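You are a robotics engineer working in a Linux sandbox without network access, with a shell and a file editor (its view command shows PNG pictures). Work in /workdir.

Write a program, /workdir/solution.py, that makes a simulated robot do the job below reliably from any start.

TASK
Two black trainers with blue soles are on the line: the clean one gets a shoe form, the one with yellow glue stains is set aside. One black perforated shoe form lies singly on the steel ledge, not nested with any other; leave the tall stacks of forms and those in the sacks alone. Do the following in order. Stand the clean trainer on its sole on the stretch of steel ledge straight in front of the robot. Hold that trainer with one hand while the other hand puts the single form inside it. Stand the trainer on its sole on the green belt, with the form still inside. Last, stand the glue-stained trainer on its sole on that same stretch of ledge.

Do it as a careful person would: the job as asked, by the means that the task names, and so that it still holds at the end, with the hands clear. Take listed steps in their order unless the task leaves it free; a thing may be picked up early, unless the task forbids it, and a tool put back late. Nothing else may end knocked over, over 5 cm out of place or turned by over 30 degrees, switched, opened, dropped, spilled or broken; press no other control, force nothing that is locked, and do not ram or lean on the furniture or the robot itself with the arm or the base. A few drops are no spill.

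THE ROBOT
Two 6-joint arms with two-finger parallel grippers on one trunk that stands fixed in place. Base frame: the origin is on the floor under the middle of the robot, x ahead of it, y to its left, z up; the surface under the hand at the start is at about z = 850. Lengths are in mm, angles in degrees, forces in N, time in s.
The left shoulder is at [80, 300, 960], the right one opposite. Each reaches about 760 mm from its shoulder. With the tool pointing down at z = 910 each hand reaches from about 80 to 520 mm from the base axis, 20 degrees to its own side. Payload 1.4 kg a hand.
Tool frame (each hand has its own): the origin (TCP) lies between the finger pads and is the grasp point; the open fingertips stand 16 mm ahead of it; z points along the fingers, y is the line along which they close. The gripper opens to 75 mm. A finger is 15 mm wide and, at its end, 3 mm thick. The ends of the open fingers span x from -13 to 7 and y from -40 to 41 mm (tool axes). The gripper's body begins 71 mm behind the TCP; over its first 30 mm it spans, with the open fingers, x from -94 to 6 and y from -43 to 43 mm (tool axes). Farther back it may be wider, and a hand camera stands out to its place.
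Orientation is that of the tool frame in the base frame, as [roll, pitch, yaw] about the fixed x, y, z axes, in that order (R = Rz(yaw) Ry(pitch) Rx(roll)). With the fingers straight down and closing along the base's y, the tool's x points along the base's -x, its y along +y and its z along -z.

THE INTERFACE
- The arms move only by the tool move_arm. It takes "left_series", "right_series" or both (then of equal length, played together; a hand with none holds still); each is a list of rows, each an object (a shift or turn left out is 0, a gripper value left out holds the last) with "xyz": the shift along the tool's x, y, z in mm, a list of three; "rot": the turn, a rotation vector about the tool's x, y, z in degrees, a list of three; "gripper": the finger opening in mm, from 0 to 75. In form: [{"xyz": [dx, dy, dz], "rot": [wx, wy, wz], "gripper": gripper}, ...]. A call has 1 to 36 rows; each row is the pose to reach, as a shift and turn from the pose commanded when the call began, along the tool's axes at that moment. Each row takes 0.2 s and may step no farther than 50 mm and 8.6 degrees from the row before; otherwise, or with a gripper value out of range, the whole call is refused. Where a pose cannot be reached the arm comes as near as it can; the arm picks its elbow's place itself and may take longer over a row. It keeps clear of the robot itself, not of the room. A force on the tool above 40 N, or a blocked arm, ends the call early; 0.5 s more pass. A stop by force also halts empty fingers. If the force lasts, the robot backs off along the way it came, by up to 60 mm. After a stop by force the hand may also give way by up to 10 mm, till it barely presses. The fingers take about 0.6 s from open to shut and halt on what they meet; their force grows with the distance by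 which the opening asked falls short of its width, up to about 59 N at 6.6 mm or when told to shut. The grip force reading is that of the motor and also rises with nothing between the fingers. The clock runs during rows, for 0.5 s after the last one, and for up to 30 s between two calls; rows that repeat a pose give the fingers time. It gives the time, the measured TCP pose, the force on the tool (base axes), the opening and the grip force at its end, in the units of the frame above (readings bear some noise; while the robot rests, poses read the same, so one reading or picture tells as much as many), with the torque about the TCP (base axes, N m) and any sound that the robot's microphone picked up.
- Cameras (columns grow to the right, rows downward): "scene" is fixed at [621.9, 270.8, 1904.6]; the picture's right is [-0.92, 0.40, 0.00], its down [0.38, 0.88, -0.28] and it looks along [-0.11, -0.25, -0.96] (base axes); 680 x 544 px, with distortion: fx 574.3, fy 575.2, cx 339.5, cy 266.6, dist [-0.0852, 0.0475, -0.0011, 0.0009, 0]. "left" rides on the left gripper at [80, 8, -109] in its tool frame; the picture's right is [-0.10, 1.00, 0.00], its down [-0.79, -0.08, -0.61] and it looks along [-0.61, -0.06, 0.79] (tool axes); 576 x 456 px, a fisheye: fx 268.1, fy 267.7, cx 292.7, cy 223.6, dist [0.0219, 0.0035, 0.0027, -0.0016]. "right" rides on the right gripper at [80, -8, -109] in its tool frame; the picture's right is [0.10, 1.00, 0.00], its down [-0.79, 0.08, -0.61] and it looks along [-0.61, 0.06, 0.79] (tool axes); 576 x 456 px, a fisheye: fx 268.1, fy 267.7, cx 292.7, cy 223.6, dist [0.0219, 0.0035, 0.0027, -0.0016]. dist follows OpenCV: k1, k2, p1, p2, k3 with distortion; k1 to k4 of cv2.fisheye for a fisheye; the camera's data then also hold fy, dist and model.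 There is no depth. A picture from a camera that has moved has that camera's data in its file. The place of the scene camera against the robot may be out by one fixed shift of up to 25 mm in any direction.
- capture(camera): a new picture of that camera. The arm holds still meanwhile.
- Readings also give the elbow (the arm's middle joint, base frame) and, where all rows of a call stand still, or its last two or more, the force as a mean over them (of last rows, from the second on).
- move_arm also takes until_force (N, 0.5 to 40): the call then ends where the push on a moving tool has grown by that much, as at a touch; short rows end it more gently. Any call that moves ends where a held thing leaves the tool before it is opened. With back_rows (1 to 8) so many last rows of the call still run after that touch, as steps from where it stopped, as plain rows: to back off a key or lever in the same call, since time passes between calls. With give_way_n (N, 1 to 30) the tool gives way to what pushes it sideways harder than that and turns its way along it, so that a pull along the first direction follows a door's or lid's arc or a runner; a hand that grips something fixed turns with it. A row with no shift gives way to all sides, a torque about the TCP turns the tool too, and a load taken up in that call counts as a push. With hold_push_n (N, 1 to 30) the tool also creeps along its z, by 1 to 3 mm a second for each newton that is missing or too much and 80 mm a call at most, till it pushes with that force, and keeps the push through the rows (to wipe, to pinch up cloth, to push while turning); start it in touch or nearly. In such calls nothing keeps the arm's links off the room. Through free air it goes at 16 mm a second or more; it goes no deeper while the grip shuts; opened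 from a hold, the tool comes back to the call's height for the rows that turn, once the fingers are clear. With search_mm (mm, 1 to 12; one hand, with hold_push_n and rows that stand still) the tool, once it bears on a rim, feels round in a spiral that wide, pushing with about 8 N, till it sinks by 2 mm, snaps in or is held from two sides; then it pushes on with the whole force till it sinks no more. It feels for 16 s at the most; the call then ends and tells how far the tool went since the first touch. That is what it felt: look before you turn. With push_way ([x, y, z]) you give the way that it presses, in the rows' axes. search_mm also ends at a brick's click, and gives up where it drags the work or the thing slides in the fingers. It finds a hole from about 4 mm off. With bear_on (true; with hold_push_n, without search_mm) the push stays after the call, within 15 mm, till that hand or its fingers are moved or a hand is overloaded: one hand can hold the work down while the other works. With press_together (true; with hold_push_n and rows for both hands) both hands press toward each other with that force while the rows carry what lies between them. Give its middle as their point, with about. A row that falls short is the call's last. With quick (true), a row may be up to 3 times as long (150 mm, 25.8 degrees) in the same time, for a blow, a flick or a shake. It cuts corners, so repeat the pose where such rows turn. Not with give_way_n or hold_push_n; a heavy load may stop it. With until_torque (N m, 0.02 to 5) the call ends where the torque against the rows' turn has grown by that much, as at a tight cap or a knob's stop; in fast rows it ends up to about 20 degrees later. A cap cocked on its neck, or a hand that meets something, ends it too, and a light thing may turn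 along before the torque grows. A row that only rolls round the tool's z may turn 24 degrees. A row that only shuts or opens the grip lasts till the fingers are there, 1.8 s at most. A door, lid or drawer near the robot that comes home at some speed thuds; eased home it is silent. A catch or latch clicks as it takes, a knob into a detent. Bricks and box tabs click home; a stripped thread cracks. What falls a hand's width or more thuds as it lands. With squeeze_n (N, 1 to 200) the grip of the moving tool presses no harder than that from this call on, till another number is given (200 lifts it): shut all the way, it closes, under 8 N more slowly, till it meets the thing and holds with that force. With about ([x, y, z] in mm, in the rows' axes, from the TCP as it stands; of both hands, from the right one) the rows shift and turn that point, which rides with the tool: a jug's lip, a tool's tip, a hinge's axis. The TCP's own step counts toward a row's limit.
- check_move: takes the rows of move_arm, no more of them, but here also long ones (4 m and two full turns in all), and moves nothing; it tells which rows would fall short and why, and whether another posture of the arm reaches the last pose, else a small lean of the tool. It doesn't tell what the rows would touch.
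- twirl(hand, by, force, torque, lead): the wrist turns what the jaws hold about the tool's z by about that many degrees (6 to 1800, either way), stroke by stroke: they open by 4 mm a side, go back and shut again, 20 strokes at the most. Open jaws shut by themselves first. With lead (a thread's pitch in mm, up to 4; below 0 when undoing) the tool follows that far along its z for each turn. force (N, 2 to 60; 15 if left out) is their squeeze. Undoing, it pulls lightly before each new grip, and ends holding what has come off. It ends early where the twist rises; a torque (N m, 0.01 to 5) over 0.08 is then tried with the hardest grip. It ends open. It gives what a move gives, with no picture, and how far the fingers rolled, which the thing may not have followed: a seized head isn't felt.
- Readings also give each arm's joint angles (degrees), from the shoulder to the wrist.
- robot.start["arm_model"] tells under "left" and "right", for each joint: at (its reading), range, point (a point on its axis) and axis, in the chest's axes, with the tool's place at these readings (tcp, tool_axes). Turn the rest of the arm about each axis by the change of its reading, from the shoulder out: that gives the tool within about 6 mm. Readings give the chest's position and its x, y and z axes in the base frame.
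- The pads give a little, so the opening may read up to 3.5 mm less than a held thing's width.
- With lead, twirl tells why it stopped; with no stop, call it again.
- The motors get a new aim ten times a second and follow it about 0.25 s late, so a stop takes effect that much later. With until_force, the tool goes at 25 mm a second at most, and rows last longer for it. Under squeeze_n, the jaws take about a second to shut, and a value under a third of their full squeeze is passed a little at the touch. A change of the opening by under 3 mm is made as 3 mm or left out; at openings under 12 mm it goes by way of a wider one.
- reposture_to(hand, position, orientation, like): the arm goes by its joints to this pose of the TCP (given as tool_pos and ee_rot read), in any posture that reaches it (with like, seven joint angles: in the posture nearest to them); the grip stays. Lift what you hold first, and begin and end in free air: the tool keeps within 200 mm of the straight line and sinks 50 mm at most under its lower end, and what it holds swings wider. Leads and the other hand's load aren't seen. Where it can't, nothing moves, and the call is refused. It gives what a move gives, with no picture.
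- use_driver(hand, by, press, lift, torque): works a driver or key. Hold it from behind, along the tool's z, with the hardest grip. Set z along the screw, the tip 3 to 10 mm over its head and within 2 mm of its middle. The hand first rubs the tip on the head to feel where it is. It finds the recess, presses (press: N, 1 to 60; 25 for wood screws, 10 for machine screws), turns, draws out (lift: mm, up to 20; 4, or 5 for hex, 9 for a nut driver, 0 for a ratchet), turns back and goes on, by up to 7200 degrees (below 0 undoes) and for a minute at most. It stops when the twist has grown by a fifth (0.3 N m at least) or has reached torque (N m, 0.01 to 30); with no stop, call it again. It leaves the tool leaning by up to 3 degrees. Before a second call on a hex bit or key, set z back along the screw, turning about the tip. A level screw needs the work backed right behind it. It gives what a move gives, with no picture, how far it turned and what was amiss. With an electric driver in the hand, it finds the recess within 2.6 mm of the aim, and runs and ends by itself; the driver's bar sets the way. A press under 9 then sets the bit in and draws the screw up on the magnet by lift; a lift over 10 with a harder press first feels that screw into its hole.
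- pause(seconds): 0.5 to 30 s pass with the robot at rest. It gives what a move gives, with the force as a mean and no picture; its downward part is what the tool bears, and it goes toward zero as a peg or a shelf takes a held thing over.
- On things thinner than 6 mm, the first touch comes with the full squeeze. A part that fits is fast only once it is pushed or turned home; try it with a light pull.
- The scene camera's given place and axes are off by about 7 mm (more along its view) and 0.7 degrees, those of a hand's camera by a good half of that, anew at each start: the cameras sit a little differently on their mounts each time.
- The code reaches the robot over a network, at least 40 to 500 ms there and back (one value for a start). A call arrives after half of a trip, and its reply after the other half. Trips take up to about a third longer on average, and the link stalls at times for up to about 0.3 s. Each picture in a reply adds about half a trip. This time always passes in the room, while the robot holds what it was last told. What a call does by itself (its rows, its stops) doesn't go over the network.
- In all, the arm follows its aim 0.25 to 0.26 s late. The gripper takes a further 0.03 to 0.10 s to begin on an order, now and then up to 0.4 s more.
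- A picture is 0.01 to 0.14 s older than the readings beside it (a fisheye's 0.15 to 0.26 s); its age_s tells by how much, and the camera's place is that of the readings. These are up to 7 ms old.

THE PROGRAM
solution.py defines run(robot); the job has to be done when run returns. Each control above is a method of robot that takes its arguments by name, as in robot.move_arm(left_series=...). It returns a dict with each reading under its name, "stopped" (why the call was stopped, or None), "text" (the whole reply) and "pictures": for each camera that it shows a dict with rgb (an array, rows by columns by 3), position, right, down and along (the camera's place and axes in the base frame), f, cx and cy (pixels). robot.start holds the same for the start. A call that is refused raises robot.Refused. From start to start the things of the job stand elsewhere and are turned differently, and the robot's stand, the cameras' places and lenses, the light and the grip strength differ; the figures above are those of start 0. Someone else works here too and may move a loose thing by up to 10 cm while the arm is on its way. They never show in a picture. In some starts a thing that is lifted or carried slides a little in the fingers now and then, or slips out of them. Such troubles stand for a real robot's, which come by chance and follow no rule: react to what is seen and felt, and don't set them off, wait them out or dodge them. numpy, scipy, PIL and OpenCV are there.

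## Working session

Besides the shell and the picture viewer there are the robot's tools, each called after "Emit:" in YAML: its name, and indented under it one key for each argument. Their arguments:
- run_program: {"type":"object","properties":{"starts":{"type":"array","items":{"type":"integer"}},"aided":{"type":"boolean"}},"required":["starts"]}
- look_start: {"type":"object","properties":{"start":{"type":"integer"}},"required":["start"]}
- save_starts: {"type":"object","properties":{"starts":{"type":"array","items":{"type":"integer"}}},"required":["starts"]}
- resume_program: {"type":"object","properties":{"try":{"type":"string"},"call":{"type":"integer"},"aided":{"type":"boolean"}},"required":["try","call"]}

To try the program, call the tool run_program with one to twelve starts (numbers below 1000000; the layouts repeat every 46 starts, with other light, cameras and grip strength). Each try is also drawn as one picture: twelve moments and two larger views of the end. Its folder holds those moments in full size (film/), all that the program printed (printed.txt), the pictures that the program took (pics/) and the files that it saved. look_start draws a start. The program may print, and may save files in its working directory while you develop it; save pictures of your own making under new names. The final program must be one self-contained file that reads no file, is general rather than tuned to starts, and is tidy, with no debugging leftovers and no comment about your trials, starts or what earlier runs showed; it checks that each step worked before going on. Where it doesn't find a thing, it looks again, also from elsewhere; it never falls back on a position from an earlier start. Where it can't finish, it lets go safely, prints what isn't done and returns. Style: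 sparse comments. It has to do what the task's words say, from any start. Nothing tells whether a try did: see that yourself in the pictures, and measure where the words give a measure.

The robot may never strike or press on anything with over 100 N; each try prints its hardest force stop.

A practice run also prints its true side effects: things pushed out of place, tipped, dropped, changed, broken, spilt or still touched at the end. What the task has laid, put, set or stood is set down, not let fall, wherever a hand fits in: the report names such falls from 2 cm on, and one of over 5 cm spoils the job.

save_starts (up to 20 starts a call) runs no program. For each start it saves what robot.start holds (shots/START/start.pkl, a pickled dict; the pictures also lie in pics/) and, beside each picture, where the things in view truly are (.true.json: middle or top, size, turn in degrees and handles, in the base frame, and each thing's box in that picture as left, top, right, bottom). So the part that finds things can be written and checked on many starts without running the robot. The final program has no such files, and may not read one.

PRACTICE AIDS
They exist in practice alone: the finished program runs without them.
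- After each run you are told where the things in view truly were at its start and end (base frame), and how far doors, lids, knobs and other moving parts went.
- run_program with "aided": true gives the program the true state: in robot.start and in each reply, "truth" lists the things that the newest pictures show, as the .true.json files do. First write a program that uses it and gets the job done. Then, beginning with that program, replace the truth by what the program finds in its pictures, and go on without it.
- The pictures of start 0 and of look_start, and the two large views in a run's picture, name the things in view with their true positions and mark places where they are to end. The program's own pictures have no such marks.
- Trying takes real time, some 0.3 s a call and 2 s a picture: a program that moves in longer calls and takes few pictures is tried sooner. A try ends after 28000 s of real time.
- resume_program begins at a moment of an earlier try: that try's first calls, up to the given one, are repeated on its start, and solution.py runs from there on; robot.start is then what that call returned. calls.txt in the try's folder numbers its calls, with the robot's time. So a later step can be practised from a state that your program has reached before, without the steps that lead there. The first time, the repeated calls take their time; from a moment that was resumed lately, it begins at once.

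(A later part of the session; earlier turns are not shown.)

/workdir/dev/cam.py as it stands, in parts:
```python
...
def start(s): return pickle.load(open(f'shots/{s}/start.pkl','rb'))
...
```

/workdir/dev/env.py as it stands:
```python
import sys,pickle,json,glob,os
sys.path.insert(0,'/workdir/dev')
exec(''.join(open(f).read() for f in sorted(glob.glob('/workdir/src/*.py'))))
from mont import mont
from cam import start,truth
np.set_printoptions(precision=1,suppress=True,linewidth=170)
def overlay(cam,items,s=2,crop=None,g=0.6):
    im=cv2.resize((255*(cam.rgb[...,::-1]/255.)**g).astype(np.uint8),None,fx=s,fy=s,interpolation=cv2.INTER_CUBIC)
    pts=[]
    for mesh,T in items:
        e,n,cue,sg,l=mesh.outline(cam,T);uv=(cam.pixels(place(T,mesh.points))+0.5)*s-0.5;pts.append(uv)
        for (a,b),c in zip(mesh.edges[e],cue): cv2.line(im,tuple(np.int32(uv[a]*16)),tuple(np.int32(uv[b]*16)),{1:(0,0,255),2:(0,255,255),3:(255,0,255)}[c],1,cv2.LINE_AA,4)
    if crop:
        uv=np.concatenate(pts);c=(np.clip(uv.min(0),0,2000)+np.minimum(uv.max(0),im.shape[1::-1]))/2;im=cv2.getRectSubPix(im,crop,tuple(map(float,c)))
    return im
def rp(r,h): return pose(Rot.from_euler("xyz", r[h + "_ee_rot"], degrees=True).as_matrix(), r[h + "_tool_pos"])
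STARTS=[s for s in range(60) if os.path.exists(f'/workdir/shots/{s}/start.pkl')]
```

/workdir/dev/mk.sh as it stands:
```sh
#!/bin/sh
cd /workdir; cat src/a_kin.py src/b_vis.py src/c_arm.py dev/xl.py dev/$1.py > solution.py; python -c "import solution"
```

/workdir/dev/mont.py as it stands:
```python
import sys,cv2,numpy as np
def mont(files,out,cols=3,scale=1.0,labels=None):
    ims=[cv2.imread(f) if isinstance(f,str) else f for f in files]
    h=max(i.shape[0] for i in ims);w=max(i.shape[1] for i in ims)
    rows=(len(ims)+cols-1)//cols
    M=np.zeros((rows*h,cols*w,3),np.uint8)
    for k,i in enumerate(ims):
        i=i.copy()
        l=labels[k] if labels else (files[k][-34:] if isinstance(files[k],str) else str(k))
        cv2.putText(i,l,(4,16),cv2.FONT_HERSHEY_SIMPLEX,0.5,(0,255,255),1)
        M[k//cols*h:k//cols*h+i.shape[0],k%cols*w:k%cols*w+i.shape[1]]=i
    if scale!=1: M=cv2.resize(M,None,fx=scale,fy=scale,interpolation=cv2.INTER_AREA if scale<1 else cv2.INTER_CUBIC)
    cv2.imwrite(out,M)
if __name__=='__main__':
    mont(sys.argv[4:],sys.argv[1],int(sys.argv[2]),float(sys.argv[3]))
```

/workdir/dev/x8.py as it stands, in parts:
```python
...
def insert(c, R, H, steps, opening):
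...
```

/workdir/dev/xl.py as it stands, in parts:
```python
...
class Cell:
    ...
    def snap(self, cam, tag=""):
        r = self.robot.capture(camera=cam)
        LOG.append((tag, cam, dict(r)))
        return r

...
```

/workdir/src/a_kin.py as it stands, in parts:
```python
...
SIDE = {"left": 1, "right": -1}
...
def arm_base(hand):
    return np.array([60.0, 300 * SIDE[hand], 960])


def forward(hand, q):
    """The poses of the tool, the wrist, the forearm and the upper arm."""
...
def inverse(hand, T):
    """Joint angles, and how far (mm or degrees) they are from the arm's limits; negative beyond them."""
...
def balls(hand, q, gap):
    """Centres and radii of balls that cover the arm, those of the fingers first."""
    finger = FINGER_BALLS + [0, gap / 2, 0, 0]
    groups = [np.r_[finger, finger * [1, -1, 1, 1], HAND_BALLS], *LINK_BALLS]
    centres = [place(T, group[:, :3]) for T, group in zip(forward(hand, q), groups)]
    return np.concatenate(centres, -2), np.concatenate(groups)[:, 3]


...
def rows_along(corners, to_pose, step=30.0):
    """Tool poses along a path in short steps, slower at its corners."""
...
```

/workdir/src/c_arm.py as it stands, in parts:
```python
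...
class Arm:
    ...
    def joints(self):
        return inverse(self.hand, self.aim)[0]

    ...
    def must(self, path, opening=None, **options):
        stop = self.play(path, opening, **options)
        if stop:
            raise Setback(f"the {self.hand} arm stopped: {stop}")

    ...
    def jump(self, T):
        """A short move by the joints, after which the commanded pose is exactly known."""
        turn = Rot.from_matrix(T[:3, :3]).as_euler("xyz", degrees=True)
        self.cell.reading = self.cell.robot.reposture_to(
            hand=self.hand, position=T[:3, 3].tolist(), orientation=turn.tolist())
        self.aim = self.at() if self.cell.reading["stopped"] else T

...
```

View /workdir/view/a.png

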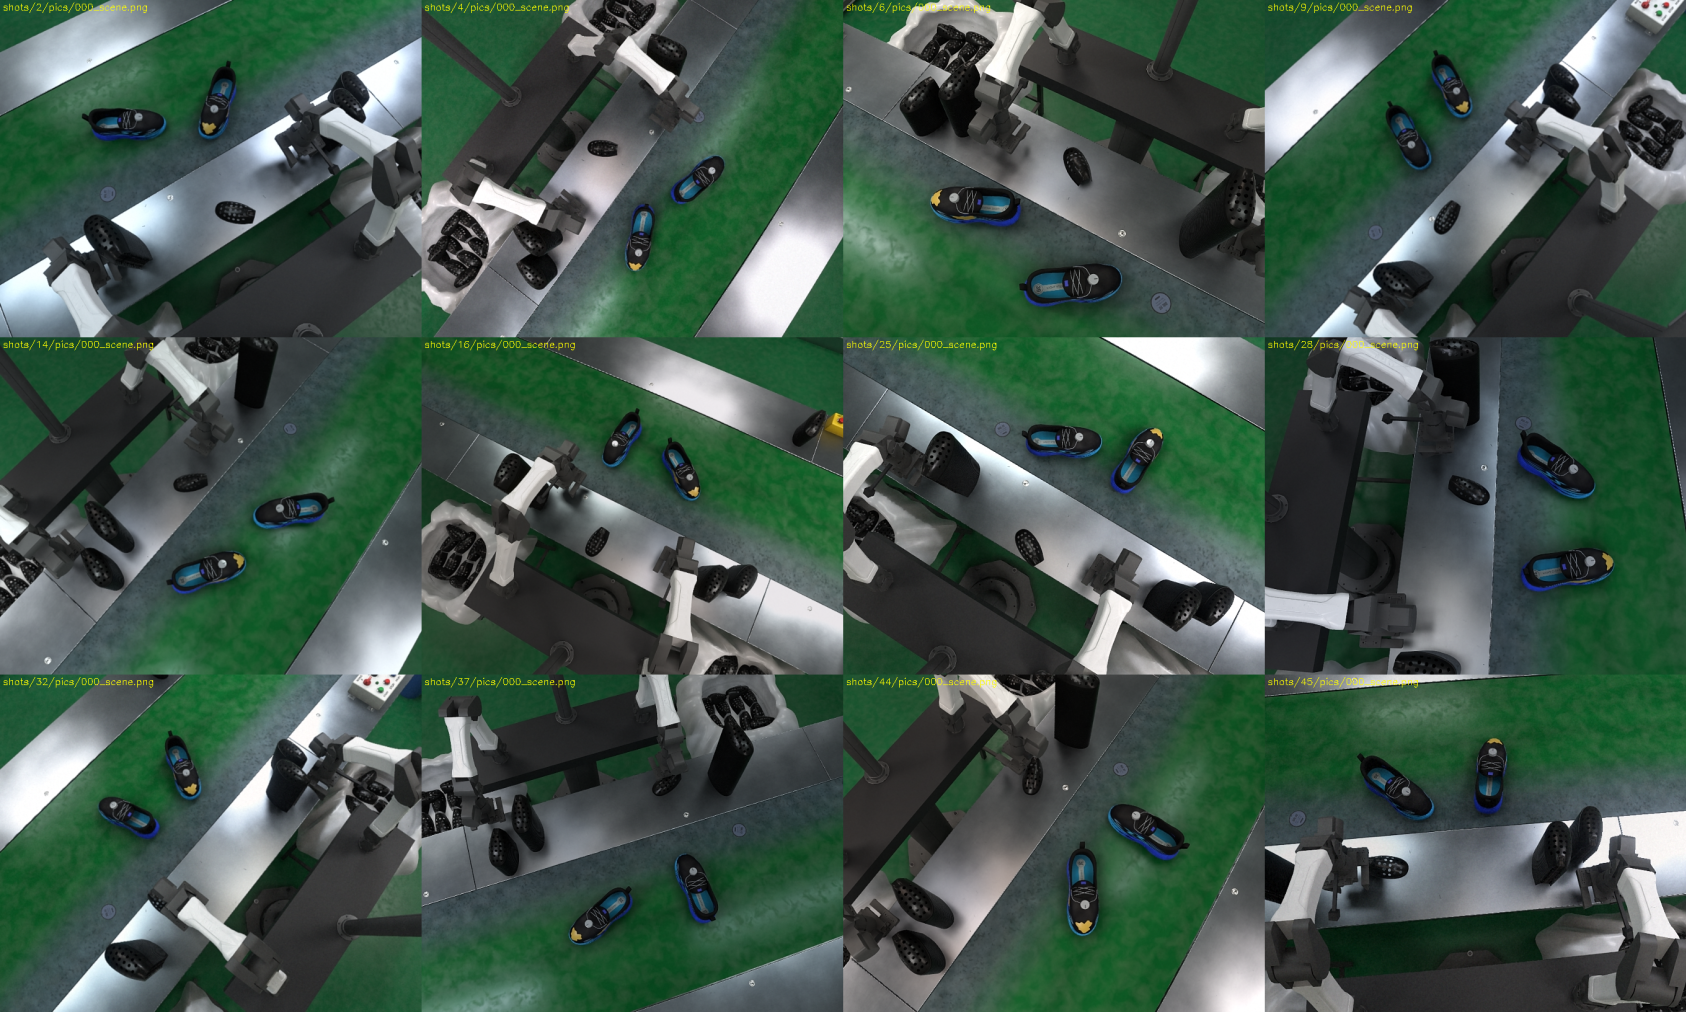

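```bash
cd /workdir
cat > dev/x9.py <<'E'


def experiment(c):
    for a in c.arms.values():
        q = a.joints(); a.jump(forward(a.hand, q + [0, -12, 8, 0, 0, 0])[0])
        rest = np.array([-22 * SIDE[a.hand], -30, 84, 74, 0, 0])
        a.must(rows_along([a.joints(), np.r_[q[0], -35, 110, 62, 0, 0], rest], lambda q: forward(a.hand, q)[0]), 75)
    for cam in ("scene", "left", "right"):
        c.snap(cam)
E
sh dev/mk.sh x9; python - <<'E'
exec(open('/workdir/dev/env.py').read())
worst=0
for s in STARTS:
    d=start(s)
    for h in SIDE:
        q=inverse(h,rp(d,h))[0]; Q=np.r_[np.linspace(q,q+[0,-12,8,0,0,0],5),np.linspace(q+[0,-12,8,0,0,0],np.r_[q[0],-35,110,62,0,0],20),np.linspace(np.r_[q[0],-35,110,62,0,0],[-22*SIDE[h],-30,84,74,0,0],10)]
        c,r=balls(h,Q,75); rad=(np.linalg.norm(c[...,:2]-arm_base(h)[:2],axis=-1)+r).max(1)
        if s in(1,14,0): print(h,q,rad[::3].round(),(c[...,2]-r).min(1)[::3].round())
print(forward('left',np.array([-22,-30,84,74,0,0.]))[0])
E
```

```text
left [-0.1 52.1 49.9 77.7  0.4  0.3] [561. 536. 514. 472. 423. 378. 331. 285. 241. 241. 240. 235.] [ 872.  914.  943.  986. 1022. 1049. 1065. 1057. 1043. 1044. 1046. 1049.]
right [11.7 26.3 94.  59.7  0.2 11.7] [459. 428. 409. 384. 357. 332. 304. 273. 241. 241. 240. 235.] [ 867.  893.  911.  944.  975. 1005. 1032. 1053. 1043. 1044. 1046. 1049.]
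left [16.7 25.7 94.3 59.3  0.3 17. ] [458. 426. 408. 383. 357. 332. 304. 273. 241. 241. 240. 235.] [ 869.  895.  913.  945.  976. 1005. 1032. 1052. 1043. 1044. 1046. 1049.]
right [-0.3 26.7 93.4 59.8  0.4 -0.4] [461. 429. 411. 386. 356. 331. 303. 273. 241. 241. 240. 235.] [ 867.  894.  913.  946.  978. 1007. 1034. 1053. 1043. 1044. 1046. 1049.]
left [ 0.2 26.6 93.2 59.9  0.3  0.3] [461. 430. 411. 386. 356. 331. 303. 273. 241. 241. 240. 235.] [ 868.  895.  914.  947.  978. 1007. 1034. 1053. 1043. 1044. 1046. 1049.]
right [ -0.2   7.7 118.5  53.5  -0.3  -0.2] [369. 336. 323. 315. 302. 293. 280. 263. 241. 241. 240. 235.] [ 867.  880.  892.  921.  951.  983. 1015. 1047. 1043. 1044. 1046. 1049.]
[[  -0.6    0.4    0.7  258.2]
 [   0.2    0.9   -0.3  219.9]
 [  -0.8    0.    -0.6 1199. ]
 [   0.     0.     0.     1. ]]
```

Emit:
run_program:
  starts: [11,14,25,28,37,45,53,62]
  aided: true

```text
start 11: the program ran to its end; ended at 13 s after 7 calls; force stops 0; side effects: none; picture: runs/017_start11/film.png
truly, at the start (base frame, mm): trainer middle [814.0, 146.0, 903.0], turned 48.0 degrees; steel ledge top [430.0, -50.0, 850.0], turned -90.0 degrees; shoe form middle [447.0, 59.0, 869.0], turned -165.0 degrees; green belt top [840.0, 100.0, 848.0], turned -90.0 degrees; glue-stained trainer middle [769.0, -146.0, 903.0], turned -37.0 degrees; shoe form middle [436.0, 296.0, 884.0], turned -78.0 degrees; shoe form middle [436.0, 296.0, 892.0], turned -78.0 degrees; shoe form middle [436.0, 296.0, 877.0], turned -78.0 degrees; shoe form middle [436.0, 296.0, 899.0], turned -78.0 degrees; shoe form middle [436.0, 296.0, 869.0], turned -78.0 degrees; shoe form middle [436.0, 296.0, 906.0], turned -78.0 degrees; shoe form middle [436.0, 296.0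, 914.0], turned -78.0 degrees; shoe form middle [436.0, 296.0, 921.0], turned -78.0 degrees; shoe form middle [436.0, 296.0, 929.0], turned -78.0 degrees; shoe form middle [436.0, 296.0, 936.0], turned -78.0 degrees; shoe form middle [436.0, 296.0, 944.0], turned -78.0 degrees
truly, at the end (base frame, mm): trainer middle [814.0, 146.0, 903.0], turned 48.0 degrees; steel ledge top [430.0, -50.0, 850.0], turned -90.0 degrees; shoe form middle [447.0, 59.0, 869.0], turned -165.0 degrees; green belt top [840.0, 100.0, 848.0], turned -90.0 degrees; glue-stained trainer middle [769.0, -146.0, 903.0], turned -37.0 degrees; shoe form middle [434.0, 296.0, 1159.0], turned -77.0 degrees; shoe form middle [434.0, 296.0, 1151.0], turned -77.0 degrees; shoe form middle [434.0, 296.0, 1144.0], turned -77.0 degrees; shoe form middle [434.0, 296.0, 1136.0], turned -77.0 degrees; shoe form middle [434.0, 296.0, 1129.0], turned -77.0 degrees; shoe form middle [434.0, 296.0, 1122.0], turned -77.0 degrees; shoe form middle [434.0, 296.0, 1114.0], turned -77.0 degrees; shoe form middle [434.0, 296.0, 1107.0], turned -77.0 degrees; shoe form middle [434.0, 296.0, 1099.0], turned -77.0 degrees; shoe form middle [435.0, 296.0, 1092.0], turned -77.0 degrees; shoe form middle [435.0, 296.0, 1084.0], turned -77.0 degrees
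real s 13

start 14: the program ran to its end; ended at 12 s after 8 calls; force stops 0; side effects: none; picture: runs/017_start14/film.png
truly, at the start (base frame, mm): trainer middle [831.0, 294.0, 903.0], turned 136.0 degrees; steel ledge top [430.0, 250.0, 850.0], turned -90.0 degrees; shoe form middle [484.0, 163.0, 869.0], turned 140.0 degrees; green belt top [840.0, 400.0, 848.0], turned -90.0 degrees; glue-stained trainer middle [737.0, -47.0, 903.0], turned -31.0 degrees; shoe form middle [487.0, -257.0, 884.0], turned -104.0 degrees; shoe form middle [487.0, -257.0, 892.0], turned -104.0 degrees; shoe form middle [487.0, -257.0, 877.0], turned -104.0 degrees; shoe form middle [487.0, -257.0, 899.0], turned -104.0 degrees; shoe form middle [487.0, -257.0, 869.0], turned -104.0 degrees; shoe form middle [487.0, -257.0, 906.0], turned -104.0 degrees; shoe form middle [487.0, -257.0, 914.0], turned -104.0 degrees; shoe form middle [487.0, -257.0, 921.0], turned -104.0 degrees; shoe form middle [487.0, -257.0, 929.0], turned -104.0 degrees; shoe form middle [487.0, -257.0, 936.0], turned -104.0 degrees; shoe form middle [487.0, -257.0, 944.0], turned -104.0 degrees
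truly, at the end (base frame, mm): trainer middle [831.0, 294.0, 903.0], turned 136.0 degrees; steel ledge top [430.0, 250.0, 850.0], turned -90.0 degrees; shoe form middle [484.0, 163.0, 869.0], turned 140.0 degrees; green belt top [840.0, 400.0, 848.0], turned -90.0 degrees; glue-stained trainer middle [737.0, -47.0, 903.0], turned -31.0 degrees; shoe form middle [427.0, -145.0, 1063.0], turned -100.0 degrees; shoe form middle [427.0, -145.0, 1055.0], turned -100.0 degrees; shoe form middle [427.0, -145.0, 1048.0], turned -100.0 degrees; shoe form middle [427.0, -145.0, 1040.0], turned -100.0 degrees; shoe form middle [427.0, -145.0, 1033.0], turned -100.0 degrees; shoe form middle [426.0, -145.0, 1025.0], turned -100.0 degrees; shoe form middle [426.0, -145.0, 1018.0], turned -100.0 degrees; shoe form middle [426.0, -145.0, 1010.0], turned -100.0 degrees; shoe form middle [427.0, -145.0, 1003.0], turned -100.0 degrees; shoe form middle [427.0, -145.0, 995.0], turned -100.0 degrees; shoe form middle [427.0, -145.0, 988.0], turned -100.0 degrees
real s 12

start 25: the program ran to its end; ended at 12 s after 7 calls; force stops 0; side effects: none; picture: runs/017_start25/film.png
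truly, at the start (base frame, mm): trainer middle [751.0, 34.0, 903.0], turned -150.0 degrees; steel ledge top [480.0, -100.0, 850.0], turned -90.0 degrees; shoe form middle [397.0, -48.0, 869.0], turned -29.0 degrees; green belt top [890.0, 50.0, 848.0], turned -90.0 degrees; glue-stained trainer middle [827.0, -209.0, 903.0], turned -93.0 degrees; shoe form middle [486.0, 246.0, 884.0], turned -78.0 degrees; shoe form middle [486.0, 246.0, 892.0], turned -78.0 degrees; shoe form middle [486.0, 246.0, 877.0], turned -78.0 degrees; shoe form middle [486.0, 246.0, 899.0], turned -78.0 degrees; shoe form middle [486.0, 246.0, 869.0], turned -78.0 degrees; shoe form middle [486.0, 246.0, 906.0], turned -78.0 degrees; shoe form middle [486.0, 246.0, 914.0], turned -78.0 degrees; shoe form middle [486.0, 246.0, 921.0], turned -78.0 degrees; shoe form middle [486.0, 246.0, 929.0], turned -78.0 degrees; shoe form middle [486.0, 246.0, 936.0], turned -78.0 degrees; shoe form middle [486.0, 246.0, 944.0], turned -78.0 degrees
truly, at the end (base frame, mm): trainer middle [751.0, 34.0, 903.0], turned -150.0 degrees; steel ledge top [480.0, -100.0, 850.0], turned -90.0 degrees; shoe form middle [397.0, -48.0, 869.0], turned -29.0 degrees; green belt top [890.0, 50.0, 848.0], turned -90.0 degrees; glue-stained trainer middle [827.0, -209.0, 903.0], turned -93.0 degrees; shoe form middle [484.0, 246.0, 1159.0], turned -77.0 degrees; shoe form middle [484.0, 246.0, 1151.0], turned -77.0 degrees; shoe form middle [484.0, 246.0, 1144.0], turned -77.0 degrees; shoe form middle [484.0, 246.0, 1136.0], turned -77.0 degrees; shoe form middle [484.0, 246.0, 1129.0], turned -77.0 degrees; shoe form middle [484.0, 246.0, 1122.0], turned -77.0 degrees; shoe form middle [484.0, 246.0, 1114.0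], turned -77.0 degrees; shoe form middle [484.0, 246.0, 1107.0], turned -77.0 degrees; shoe form middle [484.0, 246.0, 1099.0], turned -77.0 degrees; shoe form middle [485.0, 246.0, 1092.0], turned -77.0 degrees; shoe form middle [485.0, 246.0, 1084.0], turned -77.0 degrees
real s 12

start 28: the program ran to its end; ended at 11 s after 8 calls; force stops 0; side effects: none; picture: runs/017_start28/film.png
truly, at the start (base frame, mm): trainer middle [782.0, 167.0, 903.0], turned -123.0 degrees; steel ledge top [480.0, 0.0, 850.0], turned -90.0 degrees; shoe form middle [532.0, 89.0, 869.0], turned -114.0 degrees; glue-stained trainer middle [807.0, -133.0, 903.0], turned -77.0 degrees; shoe form middle [486.0, 346.0, 884.0], turned -78.0 degrees; shoe form middle [486.0, 346.0, 892.0], turned -78.0 degrees; shoe form middle [486.0, 346.0, 877.0], turned -78.0 degrees; shoe form middle [486.0, 346.0, 899.0], turned -78.0 degrees; shoe form middle [486.0, 346.0, 869.0], turned -78.0 degrees; shoe form middle [486.0, 346.0, 906.0], turned -78.0 degrees; shoe form middle [486.0, 346.0, 914.0], turned -78.0 degrees; shoe form middle [486.0, 346.0, 921.0], turned -78.0 degrees; shoe form middle [486.0, 346.0, 929.0], turned -78.0 degrees; shoe form middle [486.0, 346.0, 936.0], turned -78.0 degrees; shoe form middle [486.0, 346.0, 944.0], turned -78.0 degrees; shoe form middle [486.0, 346.0, 951.0], turned -78.0 degrees
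truly, at the end (base frame, mm): trainer middle [782.0, 167.0, 903.0], turned -123.0 degrees; steel ledge top [480.0, 0.0, 850.0], turned -90.0 degrees; shoe form middle [532.0, 89.0, 869.0], turned -114.0 degrees; green belt top [890.0, 150.0, 848.0], turned -90.0 degrees; glue-stained trainer middle [807.0, -133.0, 903.0], turned -77.0 degrees; shoe form middle [484.0, 346.0, 1159.0], turned -77.0 degrees; shoe form middle [484.0, 346.0, 1151.0], turned -77.0 degrees; shoe form middle [484.0, 346.0, 1144.0], turned -77.0 degrees; shoe form middle [484.0, 346.0, 1136.0], turned -77.0 degrees; shoe form middle [484.0, 346.0, 1129.0], turned -77.0 degrees; shoe form middle [484.0, 346.0, 1122.0], turned -77.0 degrees; shoe form middle [484.0, 346.0, 1114.0], turned -77.0 degrees; shoe form middle [484.0, 346.0, 1107.0], turned -77.0 degrees; shoe form middle [484.0, 346.0, 1099.0], turned -77.0 degrees; shoe form middle [485.0, 346.0, 1092.0], turned -77.0 degrees; shoe form middle [485.0, 346.0, 1084.0], turned -77.0 degrees
real s 12

start 37: the program ran to its end; ended at 13 s after 7 calls; force stops 0; side effects: none; picture: runs/017_start37/film.png
truly, at the start (base frame, mm): trainer middle [799.0, 249.0, 903.0], turned 90.0 degrees; steel ledge top [430.0, 150.0, 850.0], turned -90.0 degrees; shoe form middle [377.0, 289.0, 869.0], turned -158.0 degrees; glue-stained trainer middle [791.0, -93.0, 903.0], turned -158.0 degrees; shoe form middle [427.0, -245.0, 884.0], turned -100.0 degrees; shoe form middle [427.0, -245.0, 892.0], turned -100.0 degrees; shoe form middle [427.0, -245.0, 877.0], turned -100.0 degrees; shoe form middle [427.0, -245.0, 869.0], turned -100.0 degrees; shoe form middle [427.0, -245.0, 899.0], turned -100.0 degrees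; shoe form middle [427.0, -245.0, 906.0], turned -100.0 degrees; shoe form middle [427.0, -245.0, 914.0], turned -100.0 degrees; shoe form middle [487.0, -357.0, 884.0], turned -104.0 degrees; shoe form middle [487.0, -357.0, 877.0], turned -104.0 degrees; shoe form middle [487.0, -357.0, 892.0], turned -104.0 degrees; shoe form middle [427.0, -245.0, 921.0], turned -100.0 degrees; shoe form middle [487.0, -357.0, 869.0], turned -104.0 degrees
truly, at the end (base frame, mm): trainer middle [799.0, 249.0, 903.0], turned 90.0 degrees; steel ledge top [430.0, 150.0, 850.0], turned -90.0 degrees; shoe form middle [377.0, 289.0, 869.0], turned -158.0 degrees; green belt top [840.0, 300.0, 848.0], turned -90.0 degrees; glue-stained trainer middle [791.0, -93.0, 903.0], turned -158.0 degrees; shoe form middle [427.0, -245.0, 1063.0], turned -100.0 degrees; shoe form middle [427.0, -245.0, 1055.0], turned -100.0 degrees; shoe form middle [427.0, -245.0, 1048.0], turned -100.0 degrees; shoe form middle [427.0, -245.0, 1040.0], turned -100.0 degrees; shoe form middle [427.0, -245.0, 1033.0], turned -100.0 degrees; shoe form middle [426.0, -245.0, 1025.0], turned -100.0 degrees; shoe form middle [426.0, -245.0, 1018.0], turned -100.0 degrees; shoe form middle [426.0, -245.0, 1010.0], turned -100.0 degrees; shoe form middle [427.0, -245.0, 1003.0], turned -100.0 degrees; shoe form middle [427.0, -245.0, 995.0], turned -100.0 degrees; shoe form middle [427.0, -245.0, 988.0], turned -100.0 degrees
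real s 11

start 45: the program ran to its end; ended at 14 s after 8 calls; force stops 0; side effects: none; picture: runs/017_start45/film.png
truly, at the start (base frame, mm): trainer middle [693.0, 172.0, 903.0], turned 138.0 degrees; steel ledge top [430.0, 150.0, 850.0], turned -90.0 degrees; shoe form middle [461.0, 210.0, 869.0], turned 169.0 degrees; glue-stained trainer middle [720.0, -119.0, 903.0], turned -101.0 degrees; shoe form middle [427.0, -245.0, 884.0], turned -100.0 degrees; shoe form middle [427.0, -245.0, 892.0], turned -100.0 degrees; shoe form middle [427.0, -245.0, 877.0], turned -100.0 degrees; shoe form middle [427.0, -245.0, 899.0], turned -100.0 degrees; shoe form middle [427.0, -245.0, 869.0], turned -100.0 degrees; shoe form middle [427.0, -245.0, 906.0], turned -100.0 degrees; shoe form middle [427.0, -245.0, 914.0], turned -100.0 degrees; shoe form middle [427.0, -245.0, 921.0], turned -100.0 degrees; shoe form middle [427.0, -245.0, 929.0], turned -100.0 degrees; shoe form middle [487.0, -357.0, 884.0], turned -104.0 degrees; shoe form middle [487.0, -357.0, 877.0], turned -104.0 degrees; shoe form middle [487.0, -357.0, 892.0], turned -104.0 degrees
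truly, at the end (base frame, mm): trainer middle [693.0, 172.0, 903.0], turned 138.0 degrees; steel ledge top [430.0, 150.0, 850.0], turned -90.0 degrees; shoe form middle [461.0, 210.0, 869.0], turned 169.0 degrees; green belt top [840.0, 300.0, 848.0], turned -90.0 degrees; glue-stained trainer middle [720.0, -119.0, 903.0], turned -101.0 degrees; shoe form middle [427.0, -245.0, 1063.0], turned -100.0 degrees; shoe form middle [427.0, -245.0, 1055.0], turned -100.0 degrees; shoe form middle [427.0, -245.0, 1048.0], turned -100.0 degrees; shoe form middle [427.0, -245.0, 1040.0], turned -100.0 degrees; shoe form middle [427.0, -245.0, 1033.0], turned -100.0 degrees; shoe form middle [426.0, -245.0, 1025.0], turned -100.0 degrees; shoe form middle [426.0, -245.0, 1018.0], turned -100.0 degrees; shoe form middle [426.0, -245.0, 1010.0], turned -100.0 degrees; shoe form middle [427.0, -245.0, 1003.0], turned -100.0 degrees; shoe form middle [427.0, -245.0, 995.0], turned -100.0 degrees; shoe form middle [427.0, -245.0, 988.0], turned -100.0 degrees
real s 13

start 53: the program ran to its end; ended at 12 s after 7 calls; force stops 0; side effects: none; picture: runs/017_start53/film.png
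truly, at the start (base frame, mm): trainer middle [731.0, 77.0, 903.0], turned -125.0 degrees; steel ledge top [430.0, -100.0, 850.0], turned -90.0 degrees; shoe form middle [455.0, -68.0, 869.0], turned -61.0 degrees; green belt top [840.0, 50.0, 848.0], turned -90.0 degrees; glue-stained trainer middle [773.0, -252.0, 903.0], turned 12.0 degrees; shoe form middle [436.0, 246.0, 884.0], turned -78.0 degrees; shoe form middle [436.0, 246.0, 892.0], turned -78.0 degrees; shoe form middle [436.0, 246.0, 877.0], turned -78.0 degrees; shoe form middle [436.0, 246.0, 899.0], turned -78.0 degrees; shoe form middle [436.0, 246.0, 869.0], turned -78.0 degrees; shoe form middle [436.0, 246.0, 906.0], turned -78.0 degrees; shoe form middle [436.0, 246.0, 914.0], turned -78.0 degrees; shoe form middle [436.0, 246.0, 921.0], turned -78.0 degrees; shoe form middle [436.0, 246.0, 929.0], turned -78.0 degrees; shoe form middle [436.0, 246.0, 936.0], turned -78.0 degrees; shoe form middle [436.0, 246.0, 944.0], turned -78.0 degrees
truly, at the end (base frame, mm): trainer middle [731.0, 77.0, 903.0], turned -125.0 degrees; steel ledge top [430.0, -100.0, 850.0], turned -90.0 degrees; shoe form middle [455.0, -68.0, 869.0], turned -61.0 degrees; green belt top [840.0, 50.0, 848.0], turned -90.0 degrees; glue-stained trainer middle [773.0, -252.0, 903.0], turned 12.0 degrees; shoe form middle [434.0, 246.0, 1159.0], turned -77.0 degrees; shoe form middle [434.0, 246.0, 1151.0], turned -77.0 degrees; shoe form middle [434.0, 246.0, 1144.0], turned -77.0 degrees; shoe form middle [434.0, 246.0, 1136.0], turned -77.0 degrees; shoe form middle [434.0, 246.0, 1129.0], turned -77.0 degrees; shoe form middle [434.0, 246.0, 1122.0], turned -77.0 degrees; shoe form middle [434.0, 246.0, 1114.0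], turned -77.0 degrees; shoe form middle [434.0, 246.0, 1107.0], turned -77.0 degrees; shoe form middle [434.0, 246.0, 1099.0], turned -77.0 degrees; shoe form middle [435.0, 246.0, 1092.0], turned -77.0 degrees; shoe form middle [435.0, 246.0, 1084.0], turned -77.0 degrees
real s 11

start 62: the program ran to its end; ended at 12 s after 7 calls; force stops 0; side effects: none; picture: runs/017_start62/film.png
truly, at the start (base frame, mm): trainer middle [812.0, 196.0, 903.0], turned 84.0 degrees; steel ledge top [430.0, 50.0, 850.0], turned -90.0 degrees; shoe form middle [375.0, 84.0, 869.0], turned 85.0 degrees; glue-stained trainer middle [797.0, -95.0, 903.0], turned 143.0 degrees; shoe form middle [436.0, 396.0, 892.0], turned -78.0 degrees; shoe form middle [436.0, 396.0, 884.0], turned -78.0 degrees; shoe form middle [436.0, 396.0, 899.0], turned -78.0 degrees; shoe form middle [436.0, 396.0, 877.0], turned -78.0 degrees; shoe form middle [436.0, 396.0, 906.0], turned -78.0 degrees; shoe form middle [436.0, 396.0, 869.0], turned -78.0 degrees; shoe form middle [436.0, 396.0, 914.0], turned -78.0 degrees; shoe form middle [436.0, 396.0, 921.0], turned -78.0 degrees; shoe form middle [436.0, 396.0, 929.0], turned -78.0 degrees; shoe form middle [436.0, 396.0, 936.0], turned -78.0 degrees; shoe form middle [436.0, 396.0, 944.0], turned -78.0 degrees; shoe form middle [427.0, -345.0, 884.0], turned -100.0 degrees
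truly, at the end (base frame, mm): trainer middle [812.0, 196.0, 903.0], turned 84.0 degrees; steel ledge top [430.0, 50.0, 850.0], turned -90.0 degrees; shoe form middle [375.0, 84.0, 869.0], turned 85.0 degrees; glue-stained trainer middle [797.0, -95.0, 903.0], turned 143.0 degrees; shoe form middle [434.0, 396.0, 1159.0], turned -78.0 degrees; shoe form middle [434.0, 396.0, 1151.0], turned -78.0 degrees; shoe form middle [434.0, 396.0, 1144.0], turned -78.0 degrees; shoe form middle [434.0, 396.0, 1136.0], turned -78.0 degrees; shoe form middle [434.0, 396.0, 1129.0], turned -78.0 degrees; shoe form middle [434.0, 396.0, 1121.0], turned -78.0 degrees; shoe form middle [434.0, 396.0, 1114.0], turned -78.0 degrees; shoe form middle [427.0, -345.0, 1063.0], turned -100.0 degrees; shoe form middle [434.0, 396.0, 1106.0], turned -78.0 degrees; shoe form middle [427.0, -345.0, 1055.0], turned -100.0 degrees; shoe form middle [434.0, 396.0, 1099.0], turned -78.0 degrees; shoe form middle [434.0, 396.0, 1092.0], turned -78.0 degrees
real s 42
```

```bash
cd /workdir; python - <<'E'
import pickle,cv2,numpy as np,sys
sys.path.insert(0,'dev')
from mont import mont
ims=[];lab=[]
for s in (11,14,28,45):
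    L=pickle.load(open(f'runs/017_start{s}/log.pkl','rb'))
    for t,c,r in L:
        im=r['pictures'][c]['rgb'][...,::-1]; ims.append(cv2.resize(im,(576,456)));lab.append(f'{s} {c}')
mont(ims,'view/a.png',3,0.8,lab)
E
```

```text
(no output)
```

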